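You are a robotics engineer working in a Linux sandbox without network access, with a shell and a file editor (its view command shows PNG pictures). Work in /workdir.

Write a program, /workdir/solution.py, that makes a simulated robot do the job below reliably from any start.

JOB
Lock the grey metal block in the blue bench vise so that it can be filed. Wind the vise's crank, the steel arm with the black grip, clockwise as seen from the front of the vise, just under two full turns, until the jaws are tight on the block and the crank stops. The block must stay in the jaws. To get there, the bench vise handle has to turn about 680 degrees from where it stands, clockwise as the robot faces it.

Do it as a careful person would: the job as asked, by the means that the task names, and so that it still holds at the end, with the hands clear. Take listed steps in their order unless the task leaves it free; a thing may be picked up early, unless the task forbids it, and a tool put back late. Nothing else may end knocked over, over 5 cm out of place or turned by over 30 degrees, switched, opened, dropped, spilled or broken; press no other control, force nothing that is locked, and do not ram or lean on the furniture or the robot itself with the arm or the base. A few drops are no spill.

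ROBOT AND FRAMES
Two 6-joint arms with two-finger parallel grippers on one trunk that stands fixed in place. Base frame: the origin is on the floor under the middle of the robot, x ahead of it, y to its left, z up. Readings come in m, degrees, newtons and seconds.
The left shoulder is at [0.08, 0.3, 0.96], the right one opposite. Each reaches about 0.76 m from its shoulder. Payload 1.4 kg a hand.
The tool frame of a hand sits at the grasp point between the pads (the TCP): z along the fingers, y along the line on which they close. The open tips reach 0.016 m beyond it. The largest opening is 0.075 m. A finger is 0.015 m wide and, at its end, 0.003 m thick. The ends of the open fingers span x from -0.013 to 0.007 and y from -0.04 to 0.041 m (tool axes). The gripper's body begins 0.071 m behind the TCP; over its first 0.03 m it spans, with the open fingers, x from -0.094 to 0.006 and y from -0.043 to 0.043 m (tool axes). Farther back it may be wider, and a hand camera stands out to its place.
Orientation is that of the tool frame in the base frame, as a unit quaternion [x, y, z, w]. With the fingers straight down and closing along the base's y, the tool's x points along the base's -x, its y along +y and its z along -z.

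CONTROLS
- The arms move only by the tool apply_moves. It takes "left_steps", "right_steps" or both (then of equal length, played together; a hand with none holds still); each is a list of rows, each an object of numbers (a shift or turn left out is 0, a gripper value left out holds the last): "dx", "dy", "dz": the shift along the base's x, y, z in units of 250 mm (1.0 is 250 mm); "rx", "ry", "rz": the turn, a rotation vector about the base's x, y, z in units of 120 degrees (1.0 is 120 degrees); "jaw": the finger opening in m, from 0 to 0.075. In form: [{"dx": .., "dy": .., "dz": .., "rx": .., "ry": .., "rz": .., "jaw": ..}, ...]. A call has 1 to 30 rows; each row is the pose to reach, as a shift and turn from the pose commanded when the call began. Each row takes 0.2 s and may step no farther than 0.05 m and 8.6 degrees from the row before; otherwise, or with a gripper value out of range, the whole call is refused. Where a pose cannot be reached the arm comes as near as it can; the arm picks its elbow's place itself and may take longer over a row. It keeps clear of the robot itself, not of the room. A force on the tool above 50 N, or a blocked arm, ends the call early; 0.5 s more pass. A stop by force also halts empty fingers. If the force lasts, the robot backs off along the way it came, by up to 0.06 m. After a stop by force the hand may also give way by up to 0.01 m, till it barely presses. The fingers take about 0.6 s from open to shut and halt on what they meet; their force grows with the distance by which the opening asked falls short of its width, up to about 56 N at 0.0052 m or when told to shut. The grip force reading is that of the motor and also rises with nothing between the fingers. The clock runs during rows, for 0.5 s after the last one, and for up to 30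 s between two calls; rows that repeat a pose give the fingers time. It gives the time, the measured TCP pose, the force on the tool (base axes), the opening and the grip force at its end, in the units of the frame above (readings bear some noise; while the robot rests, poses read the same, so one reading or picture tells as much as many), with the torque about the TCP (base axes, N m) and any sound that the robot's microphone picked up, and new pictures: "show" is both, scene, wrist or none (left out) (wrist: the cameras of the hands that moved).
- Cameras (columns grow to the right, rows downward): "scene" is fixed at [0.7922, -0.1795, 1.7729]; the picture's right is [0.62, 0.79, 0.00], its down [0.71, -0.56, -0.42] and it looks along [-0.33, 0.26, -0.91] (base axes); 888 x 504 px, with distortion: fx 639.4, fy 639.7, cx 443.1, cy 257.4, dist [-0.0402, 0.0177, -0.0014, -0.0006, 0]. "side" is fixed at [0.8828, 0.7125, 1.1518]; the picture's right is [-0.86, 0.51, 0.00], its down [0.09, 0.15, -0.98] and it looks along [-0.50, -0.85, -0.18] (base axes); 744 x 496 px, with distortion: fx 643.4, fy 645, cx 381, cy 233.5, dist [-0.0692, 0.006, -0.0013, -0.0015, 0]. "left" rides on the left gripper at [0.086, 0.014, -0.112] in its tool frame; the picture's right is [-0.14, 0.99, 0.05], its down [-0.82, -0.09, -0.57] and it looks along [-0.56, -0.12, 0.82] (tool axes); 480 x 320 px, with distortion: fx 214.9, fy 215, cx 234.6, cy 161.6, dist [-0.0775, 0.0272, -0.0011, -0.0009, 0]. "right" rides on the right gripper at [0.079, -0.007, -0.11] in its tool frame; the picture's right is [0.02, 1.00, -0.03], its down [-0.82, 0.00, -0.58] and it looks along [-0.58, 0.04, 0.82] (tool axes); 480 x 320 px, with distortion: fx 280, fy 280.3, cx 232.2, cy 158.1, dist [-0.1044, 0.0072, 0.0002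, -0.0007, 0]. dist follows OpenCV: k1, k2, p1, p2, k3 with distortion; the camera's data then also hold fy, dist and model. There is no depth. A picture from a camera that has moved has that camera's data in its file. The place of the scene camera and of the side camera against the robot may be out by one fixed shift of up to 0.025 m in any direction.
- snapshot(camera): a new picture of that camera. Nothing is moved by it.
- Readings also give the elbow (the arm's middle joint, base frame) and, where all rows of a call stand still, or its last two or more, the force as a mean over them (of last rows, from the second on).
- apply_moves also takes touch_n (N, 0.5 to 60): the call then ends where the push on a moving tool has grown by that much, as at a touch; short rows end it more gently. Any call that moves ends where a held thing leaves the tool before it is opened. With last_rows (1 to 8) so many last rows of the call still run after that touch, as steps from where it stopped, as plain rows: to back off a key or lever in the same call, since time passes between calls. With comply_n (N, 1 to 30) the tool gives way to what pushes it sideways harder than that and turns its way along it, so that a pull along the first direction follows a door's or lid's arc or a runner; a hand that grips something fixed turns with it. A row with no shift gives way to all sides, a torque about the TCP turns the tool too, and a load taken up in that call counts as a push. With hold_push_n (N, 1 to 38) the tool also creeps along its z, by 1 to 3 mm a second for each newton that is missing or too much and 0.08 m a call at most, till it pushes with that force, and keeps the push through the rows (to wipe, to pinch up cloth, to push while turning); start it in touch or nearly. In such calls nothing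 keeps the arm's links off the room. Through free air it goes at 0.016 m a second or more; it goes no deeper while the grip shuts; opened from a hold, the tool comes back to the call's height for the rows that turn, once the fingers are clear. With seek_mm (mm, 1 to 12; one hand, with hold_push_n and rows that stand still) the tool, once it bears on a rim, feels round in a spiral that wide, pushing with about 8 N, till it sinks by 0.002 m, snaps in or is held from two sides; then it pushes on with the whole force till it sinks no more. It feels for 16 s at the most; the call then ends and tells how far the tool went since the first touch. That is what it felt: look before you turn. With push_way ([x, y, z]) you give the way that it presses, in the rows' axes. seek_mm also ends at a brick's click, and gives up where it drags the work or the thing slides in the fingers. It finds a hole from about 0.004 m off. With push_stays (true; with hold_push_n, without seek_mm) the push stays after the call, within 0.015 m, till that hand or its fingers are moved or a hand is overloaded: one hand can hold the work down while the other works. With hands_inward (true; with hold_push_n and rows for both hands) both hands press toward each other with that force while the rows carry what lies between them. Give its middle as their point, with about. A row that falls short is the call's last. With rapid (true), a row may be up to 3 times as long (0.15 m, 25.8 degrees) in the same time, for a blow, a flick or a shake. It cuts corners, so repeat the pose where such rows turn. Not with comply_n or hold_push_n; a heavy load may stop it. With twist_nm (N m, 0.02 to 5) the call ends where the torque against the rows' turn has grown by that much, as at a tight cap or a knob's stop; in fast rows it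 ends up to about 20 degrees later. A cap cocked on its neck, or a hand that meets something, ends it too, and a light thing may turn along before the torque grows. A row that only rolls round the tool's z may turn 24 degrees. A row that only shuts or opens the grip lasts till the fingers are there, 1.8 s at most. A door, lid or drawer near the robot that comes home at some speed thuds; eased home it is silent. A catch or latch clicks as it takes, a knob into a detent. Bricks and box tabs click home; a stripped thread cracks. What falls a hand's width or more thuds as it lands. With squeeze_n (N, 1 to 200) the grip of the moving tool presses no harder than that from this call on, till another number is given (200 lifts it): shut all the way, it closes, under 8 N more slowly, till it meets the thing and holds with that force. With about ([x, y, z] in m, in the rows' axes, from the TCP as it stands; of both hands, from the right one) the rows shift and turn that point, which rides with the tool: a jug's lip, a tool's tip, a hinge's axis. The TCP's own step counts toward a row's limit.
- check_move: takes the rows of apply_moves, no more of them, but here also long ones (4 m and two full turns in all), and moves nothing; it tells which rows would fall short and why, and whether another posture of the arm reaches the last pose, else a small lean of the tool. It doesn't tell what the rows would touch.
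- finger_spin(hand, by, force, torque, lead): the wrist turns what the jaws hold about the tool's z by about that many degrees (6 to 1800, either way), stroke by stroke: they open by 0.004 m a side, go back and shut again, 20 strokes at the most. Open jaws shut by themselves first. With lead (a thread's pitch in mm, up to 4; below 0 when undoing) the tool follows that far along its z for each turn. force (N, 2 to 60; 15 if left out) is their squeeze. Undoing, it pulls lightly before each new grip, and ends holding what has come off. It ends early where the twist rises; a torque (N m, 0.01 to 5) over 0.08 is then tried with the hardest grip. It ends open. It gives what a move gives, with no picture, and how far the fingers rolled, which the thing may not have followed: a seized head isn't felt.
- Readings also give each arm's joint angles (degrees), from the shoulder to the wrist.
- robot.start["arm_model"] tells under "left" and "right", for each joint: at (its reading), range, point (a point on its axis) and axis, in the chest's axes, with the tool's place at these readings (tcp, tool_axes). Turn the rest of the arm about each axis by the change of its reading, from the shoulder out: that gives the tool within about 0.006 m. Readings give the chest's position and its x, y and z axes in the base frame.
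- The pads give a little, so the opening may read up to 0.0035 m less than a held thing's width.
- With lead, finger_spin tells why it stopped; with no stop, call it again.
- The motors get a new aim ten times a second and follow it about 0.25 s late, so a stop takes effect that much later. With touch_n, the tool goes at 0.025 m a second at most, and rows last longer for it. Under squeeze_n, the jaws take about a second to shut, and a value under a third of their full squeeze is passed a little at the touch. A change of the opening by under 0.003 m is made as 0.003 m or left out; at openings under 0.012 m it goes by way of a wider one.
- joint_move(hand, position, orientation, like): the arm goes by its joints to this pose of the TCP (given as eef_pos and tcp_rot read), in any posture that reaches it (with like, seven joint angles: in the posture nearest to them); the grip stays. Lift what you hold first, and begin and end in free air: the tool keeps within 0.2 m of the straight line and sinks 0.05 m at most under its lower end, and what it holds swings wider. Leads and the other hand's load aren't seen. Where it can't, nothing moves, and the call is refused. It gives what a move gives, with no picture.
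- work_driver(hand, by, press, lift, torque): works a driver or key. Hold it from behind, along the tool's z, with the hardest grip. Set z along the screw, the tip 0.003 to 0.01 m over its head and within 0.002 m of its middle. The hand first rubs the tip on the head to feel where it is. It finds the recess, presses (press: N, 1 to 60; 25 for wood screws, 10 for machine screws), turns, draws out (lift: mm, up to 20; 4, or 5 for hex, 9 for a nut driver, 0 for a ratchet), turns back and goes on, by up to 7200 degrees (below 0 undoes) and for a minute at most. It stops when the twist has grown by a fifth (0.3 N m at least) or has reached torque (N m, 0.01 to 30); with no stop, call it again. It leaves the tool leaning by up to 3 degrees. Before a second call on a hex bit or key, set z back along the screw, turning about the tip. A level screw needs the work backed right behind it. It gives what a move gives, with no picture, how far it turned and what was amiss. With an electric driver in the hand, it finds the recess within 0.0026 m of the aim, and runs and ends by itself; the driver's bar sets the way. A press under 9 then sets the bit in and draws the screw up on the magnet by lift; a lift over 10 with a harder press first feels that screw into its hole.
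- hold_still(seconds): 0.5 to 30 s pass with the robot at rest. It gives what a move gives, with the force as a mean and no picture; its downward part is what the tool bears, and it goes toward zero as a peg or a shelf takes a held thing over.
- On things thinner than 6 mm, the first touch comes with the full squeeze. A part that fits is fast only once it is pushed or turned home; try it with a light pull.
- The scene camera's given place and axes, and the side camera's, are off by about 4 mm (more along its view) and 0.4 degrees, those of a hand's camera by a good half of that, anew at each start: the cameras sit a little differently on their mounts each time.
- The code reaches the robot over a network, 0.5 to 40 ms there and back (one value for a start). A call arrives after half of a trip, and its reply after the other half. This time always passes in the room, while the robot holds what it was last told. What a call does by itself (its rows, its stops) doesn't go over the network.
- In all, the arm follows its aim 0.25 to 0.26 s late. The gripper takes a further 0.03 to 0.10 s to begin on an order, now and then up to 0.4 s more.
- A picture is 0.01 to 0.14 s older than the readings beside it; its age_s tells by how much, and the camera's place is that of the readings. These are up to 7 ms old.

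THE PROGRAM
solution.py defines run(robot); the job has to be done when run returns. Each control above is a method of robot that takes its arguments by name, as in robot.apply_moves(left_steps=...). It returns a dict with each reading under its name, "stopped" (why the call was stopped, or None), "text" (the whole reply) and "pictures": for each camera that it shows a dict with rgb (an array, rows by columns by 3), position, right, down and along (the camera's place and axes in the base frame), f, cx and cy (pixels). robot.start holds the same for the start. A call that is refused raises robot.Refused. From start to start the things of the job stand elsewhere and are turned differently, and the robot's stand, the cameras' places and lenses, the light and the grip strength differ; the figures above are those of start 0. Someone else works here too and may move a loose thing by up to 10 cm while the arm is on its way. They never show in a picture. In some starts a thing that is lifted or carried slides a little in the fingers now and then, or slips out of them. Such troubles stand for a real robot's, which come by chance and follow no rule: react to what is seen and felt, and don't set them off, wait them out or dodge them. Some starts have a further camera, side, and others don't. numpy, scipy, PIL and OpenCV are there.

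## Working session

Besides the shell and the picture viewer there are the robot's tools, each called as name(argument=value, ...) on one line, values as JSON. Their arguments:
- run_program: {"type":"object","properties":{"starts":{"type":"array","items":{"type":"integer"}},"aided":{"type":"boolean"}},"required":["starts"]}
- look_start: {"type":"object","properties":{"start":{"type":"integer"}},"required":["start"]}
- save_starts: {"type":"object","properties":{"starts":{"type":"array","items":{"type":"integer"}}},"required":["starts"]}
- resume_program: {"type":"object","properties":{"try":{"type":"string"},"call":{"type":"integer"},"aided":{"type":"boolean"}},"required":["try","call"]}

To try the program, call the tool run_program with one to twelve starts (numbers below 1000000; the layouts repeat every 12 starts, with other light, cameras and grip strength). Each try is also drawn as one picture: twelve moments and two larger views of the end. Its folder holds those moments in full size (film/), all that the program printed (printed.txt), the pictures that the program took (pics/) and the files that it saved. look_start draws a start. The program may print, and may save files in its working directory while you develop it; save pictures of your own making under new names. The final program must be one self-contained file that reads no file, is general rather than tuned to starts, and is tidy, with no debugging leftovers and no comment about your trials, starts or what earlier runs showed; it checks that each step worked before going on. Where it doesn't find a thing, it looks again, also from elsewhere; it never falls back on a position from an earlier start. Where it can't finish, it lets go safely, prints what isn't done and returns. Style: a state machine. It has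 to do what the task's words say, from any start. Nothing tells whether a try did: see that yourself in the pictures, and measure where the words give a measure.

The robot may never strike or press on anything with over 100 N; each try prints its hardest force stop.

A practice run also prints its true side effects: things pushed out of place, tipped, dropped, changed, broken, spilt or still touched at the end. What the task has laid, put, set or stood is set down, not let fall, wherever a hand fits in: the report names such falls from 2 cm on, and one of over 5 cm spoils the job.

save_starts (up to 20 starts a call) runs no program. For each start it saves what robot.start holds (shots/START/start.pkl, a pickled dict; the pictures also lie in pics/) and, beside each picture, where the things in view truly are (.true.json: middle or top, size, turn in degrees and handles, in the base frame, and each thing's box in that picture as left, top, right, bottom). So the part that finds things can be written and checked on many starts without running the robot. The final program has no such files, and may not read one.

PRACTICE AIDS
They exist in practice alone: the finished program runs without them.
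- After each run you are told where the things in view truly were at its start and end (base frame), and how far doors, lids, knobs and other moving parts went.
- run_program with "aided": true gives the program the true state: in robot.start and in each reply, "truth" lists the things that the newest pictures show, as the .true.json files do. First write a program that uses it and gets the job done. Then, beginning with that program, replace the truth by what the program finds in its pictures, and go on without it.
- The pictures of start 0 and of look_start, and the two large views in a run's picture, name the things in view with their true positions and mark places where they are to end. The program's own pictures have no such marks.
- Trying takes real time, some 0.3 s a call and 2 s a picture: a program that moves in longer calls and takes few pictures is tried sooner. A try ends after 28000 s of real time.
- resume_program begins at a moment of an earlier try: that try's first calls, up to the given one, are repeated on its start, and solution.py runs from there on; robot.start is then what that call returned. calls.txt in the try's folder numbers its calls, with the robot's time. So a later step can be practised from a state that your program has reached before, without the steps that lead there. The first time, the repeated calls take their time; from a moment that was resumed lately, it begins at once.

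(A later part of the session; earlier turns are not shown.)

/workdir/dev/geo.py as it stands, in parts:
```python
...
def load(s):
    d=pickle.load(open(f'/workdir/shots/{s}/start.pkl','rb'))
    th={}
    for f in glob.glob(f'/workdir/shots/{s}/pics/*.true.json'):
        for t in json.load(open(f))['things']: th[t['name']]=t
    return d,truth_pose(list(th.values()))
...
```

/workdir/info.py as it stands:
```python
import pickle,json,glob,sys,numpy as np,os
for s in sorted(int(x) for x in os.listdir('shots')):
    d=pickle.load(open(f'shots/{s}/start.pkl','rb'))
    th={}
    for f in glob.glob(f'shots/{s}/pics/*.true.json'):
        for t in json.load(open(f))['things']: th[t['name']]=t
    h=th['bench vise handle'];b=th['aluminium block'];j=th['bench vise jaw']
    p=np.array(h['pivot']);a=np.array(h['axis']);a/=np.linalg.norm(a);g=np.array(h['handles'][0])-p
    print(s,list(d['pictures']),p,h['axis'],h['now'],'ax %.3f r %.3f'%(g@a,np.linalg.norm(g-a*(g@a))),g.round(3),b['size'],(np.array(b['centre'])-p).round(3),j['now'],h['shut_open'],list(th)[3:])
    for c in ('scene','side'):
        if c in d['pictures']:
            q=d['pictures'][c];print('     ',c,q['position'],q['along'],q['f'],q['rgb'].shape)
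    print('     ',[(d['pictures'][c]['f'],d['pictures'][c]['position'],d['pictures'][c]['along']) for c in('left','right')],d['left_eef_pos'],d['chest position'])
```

View /workdir/runs/005_start2/film.png

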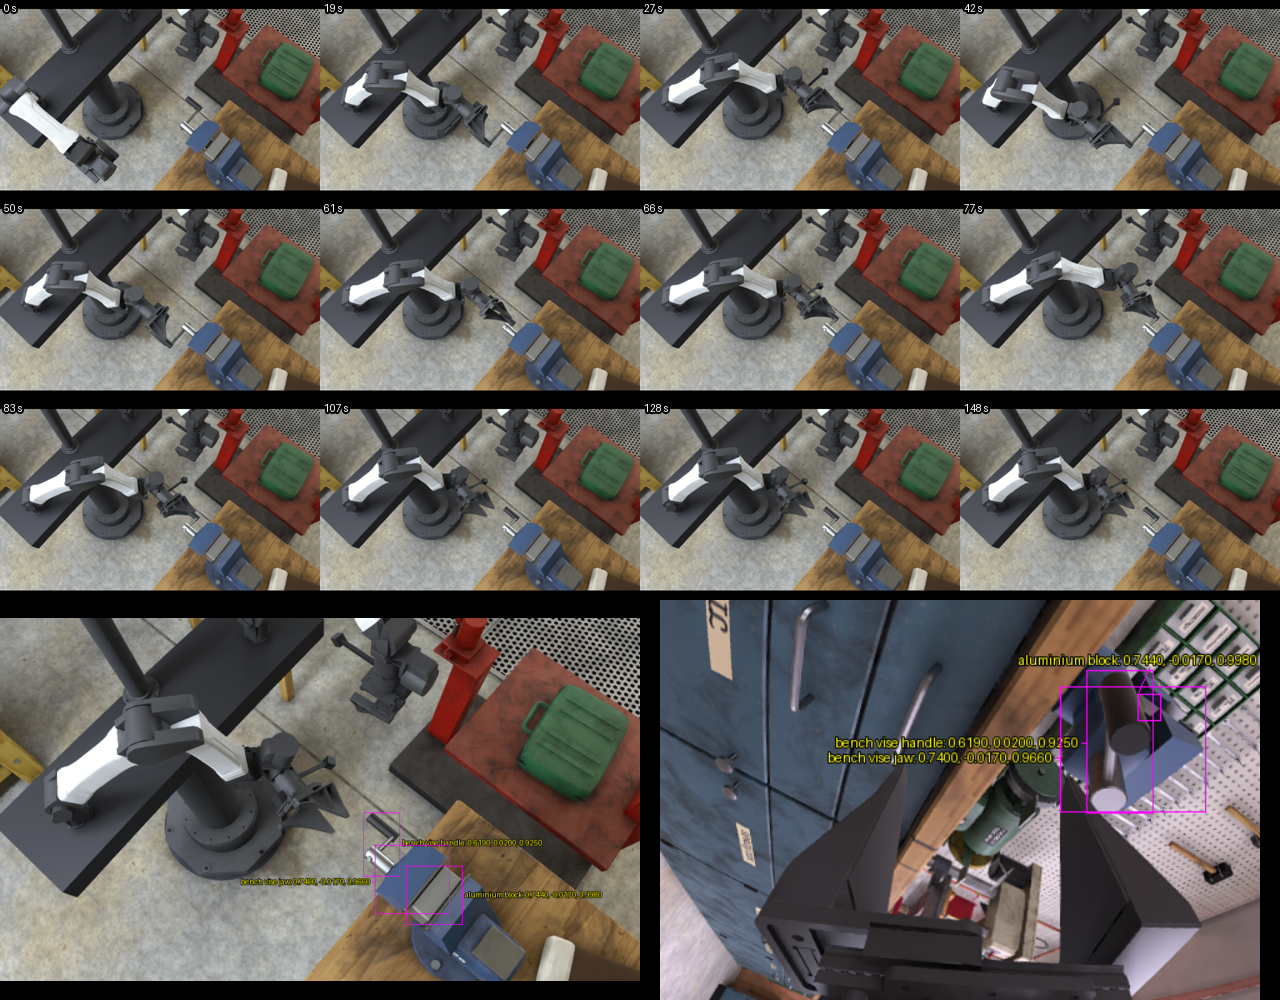

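```bash
cd /workdir/dev; cat > kin.py <<'E'
import numpy as np,pickle
from scipy.spatial.transform import Rotation as Rot
import cv2
d=pickle.load(open('/workdir/shots/0/start.pkl','rb'))
def rot(v): return cv2.Rodrigues(np.asarray(v,float))[0]
class Kin:
    def __init__(s,start,hand):
        m=start['arm_model'][hand];k=[i for i in range(7) if np.any(m['axis'][i])]
        c=np.array(start['chest position'])
        s.at=np.radians(m['at'])[k];s.rng=np.radians(m['range'])[k];s.pt=np.array(m['point'])[k]+c;s.ax=np.array(m['axis'])[k]
        s.tcp=np.array(m['tcp'])+c;s.R=np.array(m['tool_axes']).T
    def fk(s,q):
        R=np.eye(3);t=np.zeros(3);A=[];Q=[]
        for a,p,d in zip(s.ax,s.pt,q-s.at):
            A.append(R@a);Q.append(R@p+t);r=rot(a*d);t=t+R@(p-r@p);R=R@r
        p=R@s.tcp+t;A=np.array(A)
        return p,R@s.R,np.hstack([np.cross(A,p-np.array(Q)),A]).T
    def ik(s,p,R,q):
        for i in range(30):
            p1,R1,J=s.fk(q);e=np.r_[p-p1,cv2.Rodrigues(R@R1.T)[0].ravel()]
            if np.abs(e).max()<5e-4:return q
            dq=J.T@np.linalg.solve(J@J.T+1e-4*np.eye(6),e);q=q+dq*min(1,.4/np.abs(dq).max())
        return None
    def margin(s,q): 
        return np.degrees(np.minimum(q-s.rng[:,0],s.rng[:,1]-q))
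up=np.array([0,0,1.])
def pose(P,yaw,ang,roll,back=0):
    a=np.array([np.cos(yaw),np.sin(yaw),0]);l=np.cross(up,a)
    R=rot(a*np.radians(roll))@np.column_stack([-up,l,a]);t=np.radians(ang)
    return P+a*(-.064-back+ang/360*.006)+.09*(l*np.cos(t)+up*np.sin(t))+R@[.003,0,0],R
if __name__=='__main__':
  from geo import load
  np.set_printoptions(suppress=True,precision=0,linewidth=200)
  L=[load(s)[1][:2] for s in range(12)]+[(np.array([x,y,.95]),w) for x in(.57,.69) for y in(-.15,-.05,.06) for w in(-.14,.14)]
  for P,yaw in L:
    out=''
    for h in('right','left'):
        K=Kin(d,h)
        for path in([(t,t-90) for t in range(0,181,15)],[(180+t,t-90) for t in range(0,181,15)]):
            q=K.at;M=[]
            for x in path:
                q1=K.ik(*pose(P,yaw,*x),q)
                if q1 is None: M.append(np.full(6,-99));continue
                q=q1;M.append(K.margin(q))
            out+='%-22s'%str(np.min(M,0)[2:5])
        out+='|'
    print('%.3f %.3f %5.1f'%(P[0],P[1],np.degrees(yaw)),out)
E
python3 kin.py
```

```text
0.645 0.035   0.8 [50. 18. 36.]         [70. 22. 42.]         |[48. 13. 39.]         [60. 16. 46.]         |
0.590 -0.129  -6.9 [27.  4. 35.]         [37.  2. 43.]         |[28. 21. 33.]         [72. 27. 38.]         |
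0.646 -0.010  -4.0 [52. 15. 34.]         [65. 19. 40.]         |[54. 17. 41.]         [66. 19. 48.]         |
0.642 -0.126  -6.2 [40. 11. 40.]         [49. 10. 48.]         |[-99. -99. -99.]      [57. 33. 42.]         |
0.598 -0.004   3.7 [41. 12. 38.]         [51. 12. 45.]         |[42. 12. 30.]         [57. 16. 35.]         |
0.648 -0.045  -6.2 [48. 13. 34.]         [61. 16. 40.]         |[57. 19. 42.]         [71. 22. 48.]         |
0.639 0.005  -1.1 [52. 17. 35.]         [64. 20. 42.]         |[50. 16. 39.]         [62. 18. 45.]         |
0.607 -0.058  -0.3 [38. 10. 38.]         [47.  9. 46.]         |[49. 17. 31.]         [67. 22. 36.]         |
0.658 -0.079  -4.0 [48. 13. 40.]         [58. 14. 47.]         |[-99. -99. -99.]      [67. 29. 44.]         |
0.675 -0.041  -6.2 [54. 18. 36.]         [68. 22. 42.]         |[49. 24. 44.]         [77. 27. 51.]         |
0.646 -0.109  -5.1 [43. 10. 40.]         [51. 10. 48.]         |[-99. -99. -99.]      [61. 31. 42.]         |
0.662 -0.031  -5.9 [53. 18. 35.]         [66. 21. 41.]         |[58. 22. 43.]         [73. 24. 50.]         |
0.570 -0.150  -8.0 [21. -2. 34.]         [30. -4. 42.]         |[19. 19. 32.]         [71. 26. 37.]         |
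0.570 -0.150   8.0 [29.  2. 53.]         [28. -8. 65.]         |[-99. -99. -99.]      [27. 35. 19.]         |
0.570 -0.050  -8.0 [30.  3. 26.]         [44.  6. 32.]         |[42. 10. 37.]         [54. 12. 43.]         |
0.570 -0.050   8.0 [32.  4. 43.]         [37.  0. 52.]         |[40. 12. 21.]         [64. 19. 24.]         |
0.570 0.060  -8.0 [33. 13. 20.]         [66. 21. 24.]         |[31.  4. 44.]         [37. -0. 53.]         |
0.570 0.060   8.0 [44. 11. 36.]         [55. 13. 43.]         |[28.  2. 27.]         [43.  6. 32.]         |
0.690 -0.150  -8.0 [51. 15. 43.]         [59. 15. 51.]         |[-99. -99. -99.]      [-99. -99. -99.]      |
0.690 -0.150   8.0 [60. 21. 63.]         [59. 13. 73.]         |[-99. -99. -99.]      [-99. -99. -99.]      |
0.690 -0.050  -8.0 [45. 19. 36.]         [72. 24. 41.]         |[42. 27. 47.]         [72. 29. 53.]         |
0.690 -0.050   8.0 [63. 22. 54.]         [67. 19. 62.]         |[-99. -99. -99.]      [39. 36. 34.]         |
0.690 0.060  -8.0 [-99. -99. -99.]      [29. 37. 33.]         |[62. 21. 55.]         [67. 19. 63.]         |
0.690 0.060   8.0 [38. 28. 46.]         [67. 30. 53.]         |[49. 18. 36.]         [71. 23. 42.]         |
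```

save_starts(starts=[20,21,22,23,24,25,26,27,28,29,30,31,32,33,34,35,36,37,38,39])

```text
shots/20: start.pkl, pics/000_scene.true.json, pics/000_right.true.json, pics/000_left.true.json, pics/000_side.true.json
shots/21: start.pkl, pics/000_scene.true.json, pics/000_right.true.json, pics/000_left.true.json, pics/000_side.true.json
shots/22: start.pkl, pics/000_scene.true.json, pics/000_right.true.json, pics/000_left.true.json, pics/000_side.true.json
shots/23: start.pkl, pics/000_scene.true.json, pics/000_right.true.json, pics/000_left.true.json, pics/000_side.true.json
shots/24: start.pkl, pics/000_scene.true.json, pics/000_right.true.json, pics/000_left.true.json, pics/000_side.true.json
shots/25: start.pkl, pics/000_scene.true.json, pics/000_right.true.json, pics/000_left.true.json, pics/000_side.true.json
shots/26: start.pkl, pics/000_scene.true.json, pics/000_right.true.json, pics/000_left.true.json, pics/000_side.true.json
shots/27: start.pkl, pics/000_scene.true.json, pics/000_right.true.json, pics/000_left.true.json, pics/000_side.true.json
shots/28: start.pkl, pics/000_scene.true.json, pics/000_right.true.json, pics/000_left.true.json, pics/000_side.true.json
shots/29: start.pkl, pics/000_scene.true.json, pics/000_right.true.json, pics/000_left.true.json, pics/000_side.true.json
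shots/30: start.pkl, pics/000_scene.true.json, pics/000_right.true.json, pics/000_left.true.json, pics/000_side.true.json
shots/31: start.pkl, pics/000_scene.true.json, pics/000_right.true.json, pics/000_left.true.json, pics/000_side.true.json
shots/32: start.pkl, pics/000_scene.true.json, pics/000_right.true.json, pics/000_left.true.json, pics/000_side.true.json
shots/33: start.pkl, pics/000_scene.true.json, pics/000_right.true.json, pics/000_left.true.json, pics/000_side.true.json
shots/34: start.pkl, pics/000_scene.true.json, pics/000_right.true.json, pics/000_left.true.json, pics/000_side.true.json
shots/35: start.pkl, pics/000_scene.true.json, pics/000_right.true.json, pics/000_left.true.json, pics/000_side.true.json
shots/36: start.pkl, pics/000_scene.true.json, pics/000_right.true.json, pics/000_left.true.json, pics/000_side.true.json
shots/37: start.pkl, pics/000_scene.true.json, pics/000_right.true.json, pics/000_left.true.json, pics/000_side.true.json
shots/38: start.pkl, pics/000_scene.true.json, pics/000_right.true.json, pics/000_left.true.json, pics/000_side.true.json
shots/39: start.pkl, pics/000_scene.true.json, pics/000_right.true.json, pics/000_left.true.json, pics/000_side.true.json
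```

save_starts(starts=[1040,1041,1042,1043,1044,1045,1046,1047,1048,1049,1050,1051,1052,1053,1054,1055,1056,1057,1058,1059])

```text
shots/1040: start.pkl, pics/000_scene.true.json, pics/000_right.true.json, pics/000_left.true.json, pics/000_side.true.json
shots/1041: start.pkl, pics/000_scene.true.json, pics/000_right.true.json, pics/000_left.true.json, pics/000_side.true.json
shots/1042: start.pkl, pics/000_scene.true.json, pics/000_right.true.json, pics/000_left.true.json, pics/000_side.true.json
shots/1043: start.pkl, pics/000_scene.true.json, pics/000_right.true.json, pics/000_left.true.json, pics/000_side.true.json
shots/1044: start.pkl, pics/000_scene.true.json, pics/000_right.true.json, pics/000_left.true.json, pics/000_side.true.json
shots/1045: start.pkl, pics/000_scene.true.json, pics/000_right.true.json, pics/000_left.true.json, pics/000_side.true.json
shots/1046: start.pkl, pics/000_scene.true.json, pics/000_right.true.json, pics/000_left.true.json, pics/000_side.true.json
shots/1047: start.pkl, pics/000_scene.true.json, pics/000_right.true.json, pics/000_left.true.json, pics/000_side.true.json
shots/1048: start.pkl, pics/000_scene.true.json, pics/000_right.true.json, pics/000_left.true.json, pics/000_side.true.json
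shots/1049: start.pkl, pics/000_scene.true.json, pics/000_right.true.json, pics/000_left.true.json, pics/000_side.true.json
shots/1050: start.pkl, pics/000_scene.true.json, pics/000_right.true.json, pics/000_left.true.json, pics/000_side.true.json
shots/1051: start.pkl, pics/000_scene.true.json, pics/000_right.true.json, pics/000_left.true.json, pics/000_side.true.json
shots/1052: start.pkl, pics/000_scene.true.json, pics/000_right.true.json, pics/000_left.true.json, pics/000_side.true.json
shots/1053: start.pkl, pics/000_scene.true.json, pics/000_right.true.json, pics/000_left.true.json, pics/000_side.true.json
shots/1054: start.pkl, pics/000_scene.true.json, pics/000_right.true.json, pics/000_left.true.json, pics/000_side.true.json
shots/1055: start.pkl, pics/000_scene.true.json, pics/000_right.true.json, pics/000_left.true.json, pics/000_side.true.json
shots/1056: start.pkl, pics/000_scene.true.json, pics/000_right.true.json, pics/000_left.true.json, pics/000_side.true.json
shots/1057: start.pkl, pics/000_scene.true.json, pics/000_right.true.json, pics/000_left.true.json, pics/000_side.true.json
shots/1058: start.pkl, pics/000_scene.true.json, pics/000_right.true.json, pics/000_left.true.json, pics/000_side.true.json
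shots/1059: start.pkl, pics/000_scene.true.json, pics/000_right.true.json, pics/000_left.true.json, pics/000_side.true.json
```

save_starts(starts=[50060,50061,50062,50063,50064,50065,50066,50067,50068,50069,50070,50071,50072,50073,50074,50075,50076,50077,50078,50079])

```text
shots/50060: start.pkl, pics/000_scene.true.json, pics/000_right.true.json, pics/000_left.true.json, pics/000_side.true.json
shots/50061: start.pkl, pics/000_scene.true.json, pics/000_right.true.json, pics/000_left.true.json, pics/000_side.true.json
shots/50062: start.pkl, pics/000_scene.true.json, pics/000_right.true.json, pics/000_left.true.json, pics/000_side.true.json
shots/50063: start.pkl, pics/000_scene.true.json, pics/000_right.true.json, pics/000_left.true.json, pics/000_side.true.json
shots/50064: start.pkl, pics/000_scene.true.json, pics/000_right.true.json, pics/000_left.true.json, pics/000_side.true.json
shots/50065: start.pkl, pics/000_scene.true.json, pics/000_right.true.json, pics/000_left.true.json, pics/000_side.true.json
shots/50066: start.pkl, pics/000_scene.true.json, pics/000_right.true.json, pics/000_left.true.json, pics/000_side.true.json
shots/50067: start.pkl, pics/000_scene.true.json, pics/000_right.true.json, pics/000_left.true.json, pics/000_side.true.json
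shots/50068: start.pkl, pics/000_scene.true.json, pics/000_right.true.json, pics/000_left.true.json, pics/000_side.true.json
shots/50069: start.pkl, pics/000_scene.true.json, pics/000_right.true.json, pics/000_left.true.json, pics/000_side.true.json
shots/50070: start.pkl, pics/000_scene.true.json, pics/000_right.true.json, pics/000_left.true.json, pics/000_side.true.json
shots/50071: start.pkl, pics/000_scene.true.json, pics/000_right.true.json, pics/000_left.true.json, pics/000_side.true.json
shots/50072: start.pkl, pics/000_scene.true.json, pics/000_right.true.json, pics/000_left.true.json, pics/000_side.true.json
shots/50073: start.pkl, pics/000_scene.true.json, pics/000_right.true.json, pics/000_left.true.json, pics/000_side.true.json
shots/50074: start.pkl, pics/000_scene.true.json, pics/000_right.true.json, pics/000_left.true.json, pics/000_side.true.json
shots/50075: start.pkl, pics/000_scene.true.json, pics/000_right.true.json, pics/000_left.true.json, pics/000_side.true.json
shots/50076: start.pkl, pics/000_scene.true.json, pics/000_right.true.json, pics/000_left.true.json, pics/000_side.true.json
shots/50077: start.pkl, pics/000_scene.true.json, pics/000_right.true.json, pics/000_left.true.json, pics/000_side.true.json
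shots/50078: start.pkl, pics/000_scene.true.json, pics/000_right.true.json, pics/000_left.true.json, pics/000_side.true.json
shots/50079: start.pkl, pics/000_scene.true.json, pics/000_right.true.json, pics/000_left.true.json, pics/000_side.true.json
```

save_starts(starts=[700080,700081,700082,700083,700084,700085,700086,700087,700088,700089,700090,700091,700092,700093,700094,700095,700096,700097,700098,700099])

```text
shots/700080: start.pkl, pics/000_scene.true.json, pics/000_right.true.json, pics/000_left.true.json, pics/000_side.true.json
shots/700081: start.pkl, pics/000_scene.true.json, pics/000_right.true.json, pics/000_left.true.json, pics/000_side.true.json
shots/700082: start.pkl, pics/000_scene.true.json, pics/000_right.true.json, pics/000_left.true.json, pics/000_side.true.json
shots/700083: start.pkl, pics/000_scene.true.json, pics/000_right.true.json, pics/000_left.true.json, pics/000_side.true.json
shots/700084: start.pkl, pics/000_scene.true.json, pics/000_right.true.json, pics/000_left.true.json, pics/000_side.true.json
shots/700085: start.pkl, pics/000_scene.true.json, pics/000_right.true.json, pics/000_left.true.json, pics/000_side.true.json
shots/700086: start.pkl, pics/000_scene.true.json, pics/000_right.true.json, pics/000_left.true.json, pics/000_side.true.json
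shots/700087: start.pkl, pics/000_scene.true.json, pics/000_right.true.json, pics/000_left.true.json, pics/000_side.true.json
shots/700088: start.pkl, pics/000_scene.true.json, pics/000_right.true.json, pics/000_left.true.json, pics/000_side.true.json
shots/700089: start.pkl, pics/000_scene.true.json, pics/000_right.true.json, pics/000_left.true.json, pics/000_side.true.json
shots/700090: start.pkl, pics/000_scene.true.json, pics/000_right.true.json, pics/000_left.true.json, pics/000_side.true.json
shots/700091: start.pkl, pics/000_scene.true.json, pics/000_right.true.json, pics/000_left.true.json, pics/000_side.true.json
shots/700092: start.pkl, pics/000_scene.true.json, pics/000_right.true.json, pics/000_left.true.json, pics/000_side.true.json
shots/700093: start.pkl, pics/000_scene.true.json, pics/000_right.true.json, pics/000_left.true.json, pics/000_side.true.json
shots/700094: start.pkl, pics/000_scene.true.json, pics/000_right.true.json, pics/000_left.true.json, pics/000_side.true.json
shots/700095: start.pkl, pics/000_scene.true.json, pics/000_right.true.json, pics/000_left.true.json, pics/000_side.true.json
shots/700096: start.pkl, pics/000_scene.true.json, pics/000_right.true.json, pics/000_left.true.json, pics/000_side.true.json
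shots/700097: start.pkl, pics/000_scene.true.json, pics/000_right.true.json, pics/000_left.true.json, pics/000_side.true.json
shots/700098: start.pkl, pics/000_scene.true.json, pics/000_right.true.json, pics/000_left.true.json, pics/000_side.true.json
shots/700099: start.pkl, pics/000_scene.true.json, pics/000_right.true.json, pics/000_left.true.json, pics/000_side.true.json
```

```bash
cd /workdir; ls . dev runs; python3 info.py > info.txt; grep -v '^ ' info.txt | cut -d']' -f2- | sort | uniq -c | cut -c1-200; python3 -c "
import pickle,os,numpy as np
np.set_printoptions(precision=3,suppress=True)
D=[pickle.load(open(f'shots/{s}/start.pkl','rb')) for s in os.listdir('shots')]
for c in ('scene','side','left','right'):
    A=np.array([np.r_[d['pictures'][c]['position'],d['pictures'][c]['along'],d['pictures'][c]['f'],d['pictures'][c]['rgb'].mean(),d['pictures'][c]['dist'][:2]] for d in D if c in d['pictures']]);print(c,len(A));print(A.min(0));print(A.max(0)); print({d['pictures'][c].get('model') for d in D})
"
```

```text
.:
dev
info.py
m.png
m_scene.png
m_side.png
pics
runs
shots
solution.py
start0

dev:
a1.py
a2.py
exp_full.py
geo.py
geo2.py
kin.py
p.pkl
poses.pkl

runs:
002_start2
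003_start2
004_start2
005_start2
      7  [ 0.59  -0.129  0.958] [0.99, -0.12, 0.0] -180.0 ax -0.070 r 0.090 [-0.059  0.098  0.   ] [0.09, 0.04, 0.06] [ 0.095 -0.011  0.05 ] -0.003 [-4620.0, 2880.0] []
      5  [ 0.598 -0.004  0.959] [1.0, 0.06, 0.0] -180.0 ax -0.071 r 0.089 [-0.076  0.085  0.   ] [0.09, 0.04, 0.06] [0.095 0.006 0.05 ] -0.003 [-4620.0, 2880.0] []
      4  [ 0.607 -0.058  0.959] [1.0, -0.01, 0.0] -180.0 ax -0.070 r 0.089 [-0.069  0.09   0.   ] [0.09, 0.04, 0.06] [ 0.095 -0.001  0.05 ] -0.003 [-4620.0, 2880.0] []
      7  [ 0.642 -0.126  0.958] [0.99, -0.11, 0.0] -180.0 ax -0.070 r 0.091 [-0.06   0.098  0.   ] [0.09, 0.04, 0.06] [ 0.094 -0.01   0.05 ] -0.003 [-4620.0, 2880.0] []
      7  [ 0.646 -0.01   0.948] [1.0, -0.07, 0.0] -180.0 ax -0.070 r 0.089 [-0.064  0.094  0.   ] [0.09, 0.04, 0.06] [ 0.094 -0.007  0.05 ] -0.003 [-4620.0, 2880.0] []
      6  [ 0.646 -0.109  0.946] [1.0, -0.09, 0.0] -180.0 ax -0.070 r 0.090 [-0.062  0.096  0.   ] [0.09, 0.04, 0.06] [ 0.094 -0.008  0.05 ] -0.003 [-4620.0, 2880.0] []
      5  [ 0.648 -0.045  0.945] [0.99, -0.11, 0.0] -180.0 ax -0.070 r 0.090 [-0.06   0.097  0.   ] [0.09, 0.04, 0.06] [ 0.094 -0.011  0.05 ] -0.003 [-4620.0, 2880.0] []
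      6  [ 0.658 -0.079  0.946] [1.0, -0.07, 0.0] -180.0 ax -0.069 r 0.089 [-0.063  0.094  0.   ] [0.09, 0.04, 0.06] [ 0.095 -0.007  0.05 ] -0.003 [-4620.0, 2880.0] []
      6  [ 0.662 -0.031  0.956] [1.0, -0.1, 0.0] -180.0 ax -0.070 r 0.089 [-0.061  0.096  0.   ] [0.09, 0.04, 0.06] [ 0.095 -0.009  0.05 ] -0.003 [-4620.0, 2880.0] []
      6  [ 0.675 -0.041  0.954] [0.99, -0.11, 0.0] -180.0 ax -0.070 r 0.090 [-0.06   0.097  0.   ] [0.09, 0.04, 0.06] [ 0.094 -0.01   0.05 ] -0.003 [-4620.0, 2880.0] []
      4  [0.639 0.005 0.955] [1.0, -0.02, 0.0] -180.0 ax -0.071 r 0.090 [-0.069  0.091  0.   ] [0.09, 0.04, 0.06] [ 0.095 -0.001  0.05 ] -0.003 [-4620.0, 2880.0] []
      7  [0.645 0.035 0.948] [1.0, 0.01, 0.0] -180.0 ax -0.070 r 0.090 [-0.071  0.089 -0.001] [0.09, 0.04, 0.06] [0.095 0.001 0.049] -0.003 [-4620.0, 2880.0] []
scene 100
[  0.136  -0.34    1.766  -0.354  -0.339  -0.999 556.     67.814  -0.097
  -0.01 ]
[  0.895   0.248   2.189   0.376   0.359  -0.899 692.4   120.518  -0.018
   0.042]
{'radial'}
side 100
[  0.428  -0.791   1.152  -0.854  -0.959  -0.429 606.2    68.198  -0.118
  -0.011]
[  1.427   0.988   1.462   0.133   0.952  -0.113 662.9   144.875  -0.041
   0.049]
{'radial'}
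left 100
[  0.307   0.301   0.99    0.53   -0.145  -0.839 203.5    57.259  -0.15
  -0.003]
[  0.322   0.315   1.002   0.676   0.011  -0.735 286.6   103.302  -0.072
   0.053]
{'radial'}
right 100
[  0.307  -0.316   0.99    0.532  -0.016  -0.838 201.4    53.519  -0.15
   0.002]
[  0.321  -0.302   0.998   0.68    0.13   -0.733 289.9   109.564  -0.072
   0.051]
{'radial'}Traceback (most recent call last):
  File "/workdir/info.py", line 7, in <module>
    h=th['bench vise handle'];b=th['aluminium block'];j=th['bench vise jaw']
                                                        ~~^^^^^^^^^^^^^^^^^^
KeyError: 'bench vise jaw'
```

```bash
cd /workdir; python3 - <<'E'
import pickle,os,numpy as np,json,cv2
L=sorted(int(x) for x in os.listdir('shots'))
for s in L:
    n={c:[t['name'][-6:] for t in json.load(open(f'shots/{s}/pics/000_{c}.true.json'))['things']] for c in('scene','side')}
    if len(n['scene'])!=3 or len(n['side'])!=3: print(s,n)
ims=[]
for s in L[20:]:
    im=cv2.resize(cv2.imread(f'shots/{s}/pics/000_scene.png'),(248,141),interpolation=cv2.INTER_AREA);cv2.putText(im,str(s),(2,12),0,.45,(0,255,255),1);ims.append(im)
cv2.imwrite('m.png',np.vstack([np.hstack(ims[i:i+8]) for i in range(0,80,8)]))
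E
```

```text
50070 {'scene': ['handle', ' block'], 'side': ['handle', ' block']}
50073 {'scene': ['handle', ' block'], 'side': ['handle', ' block']}
```

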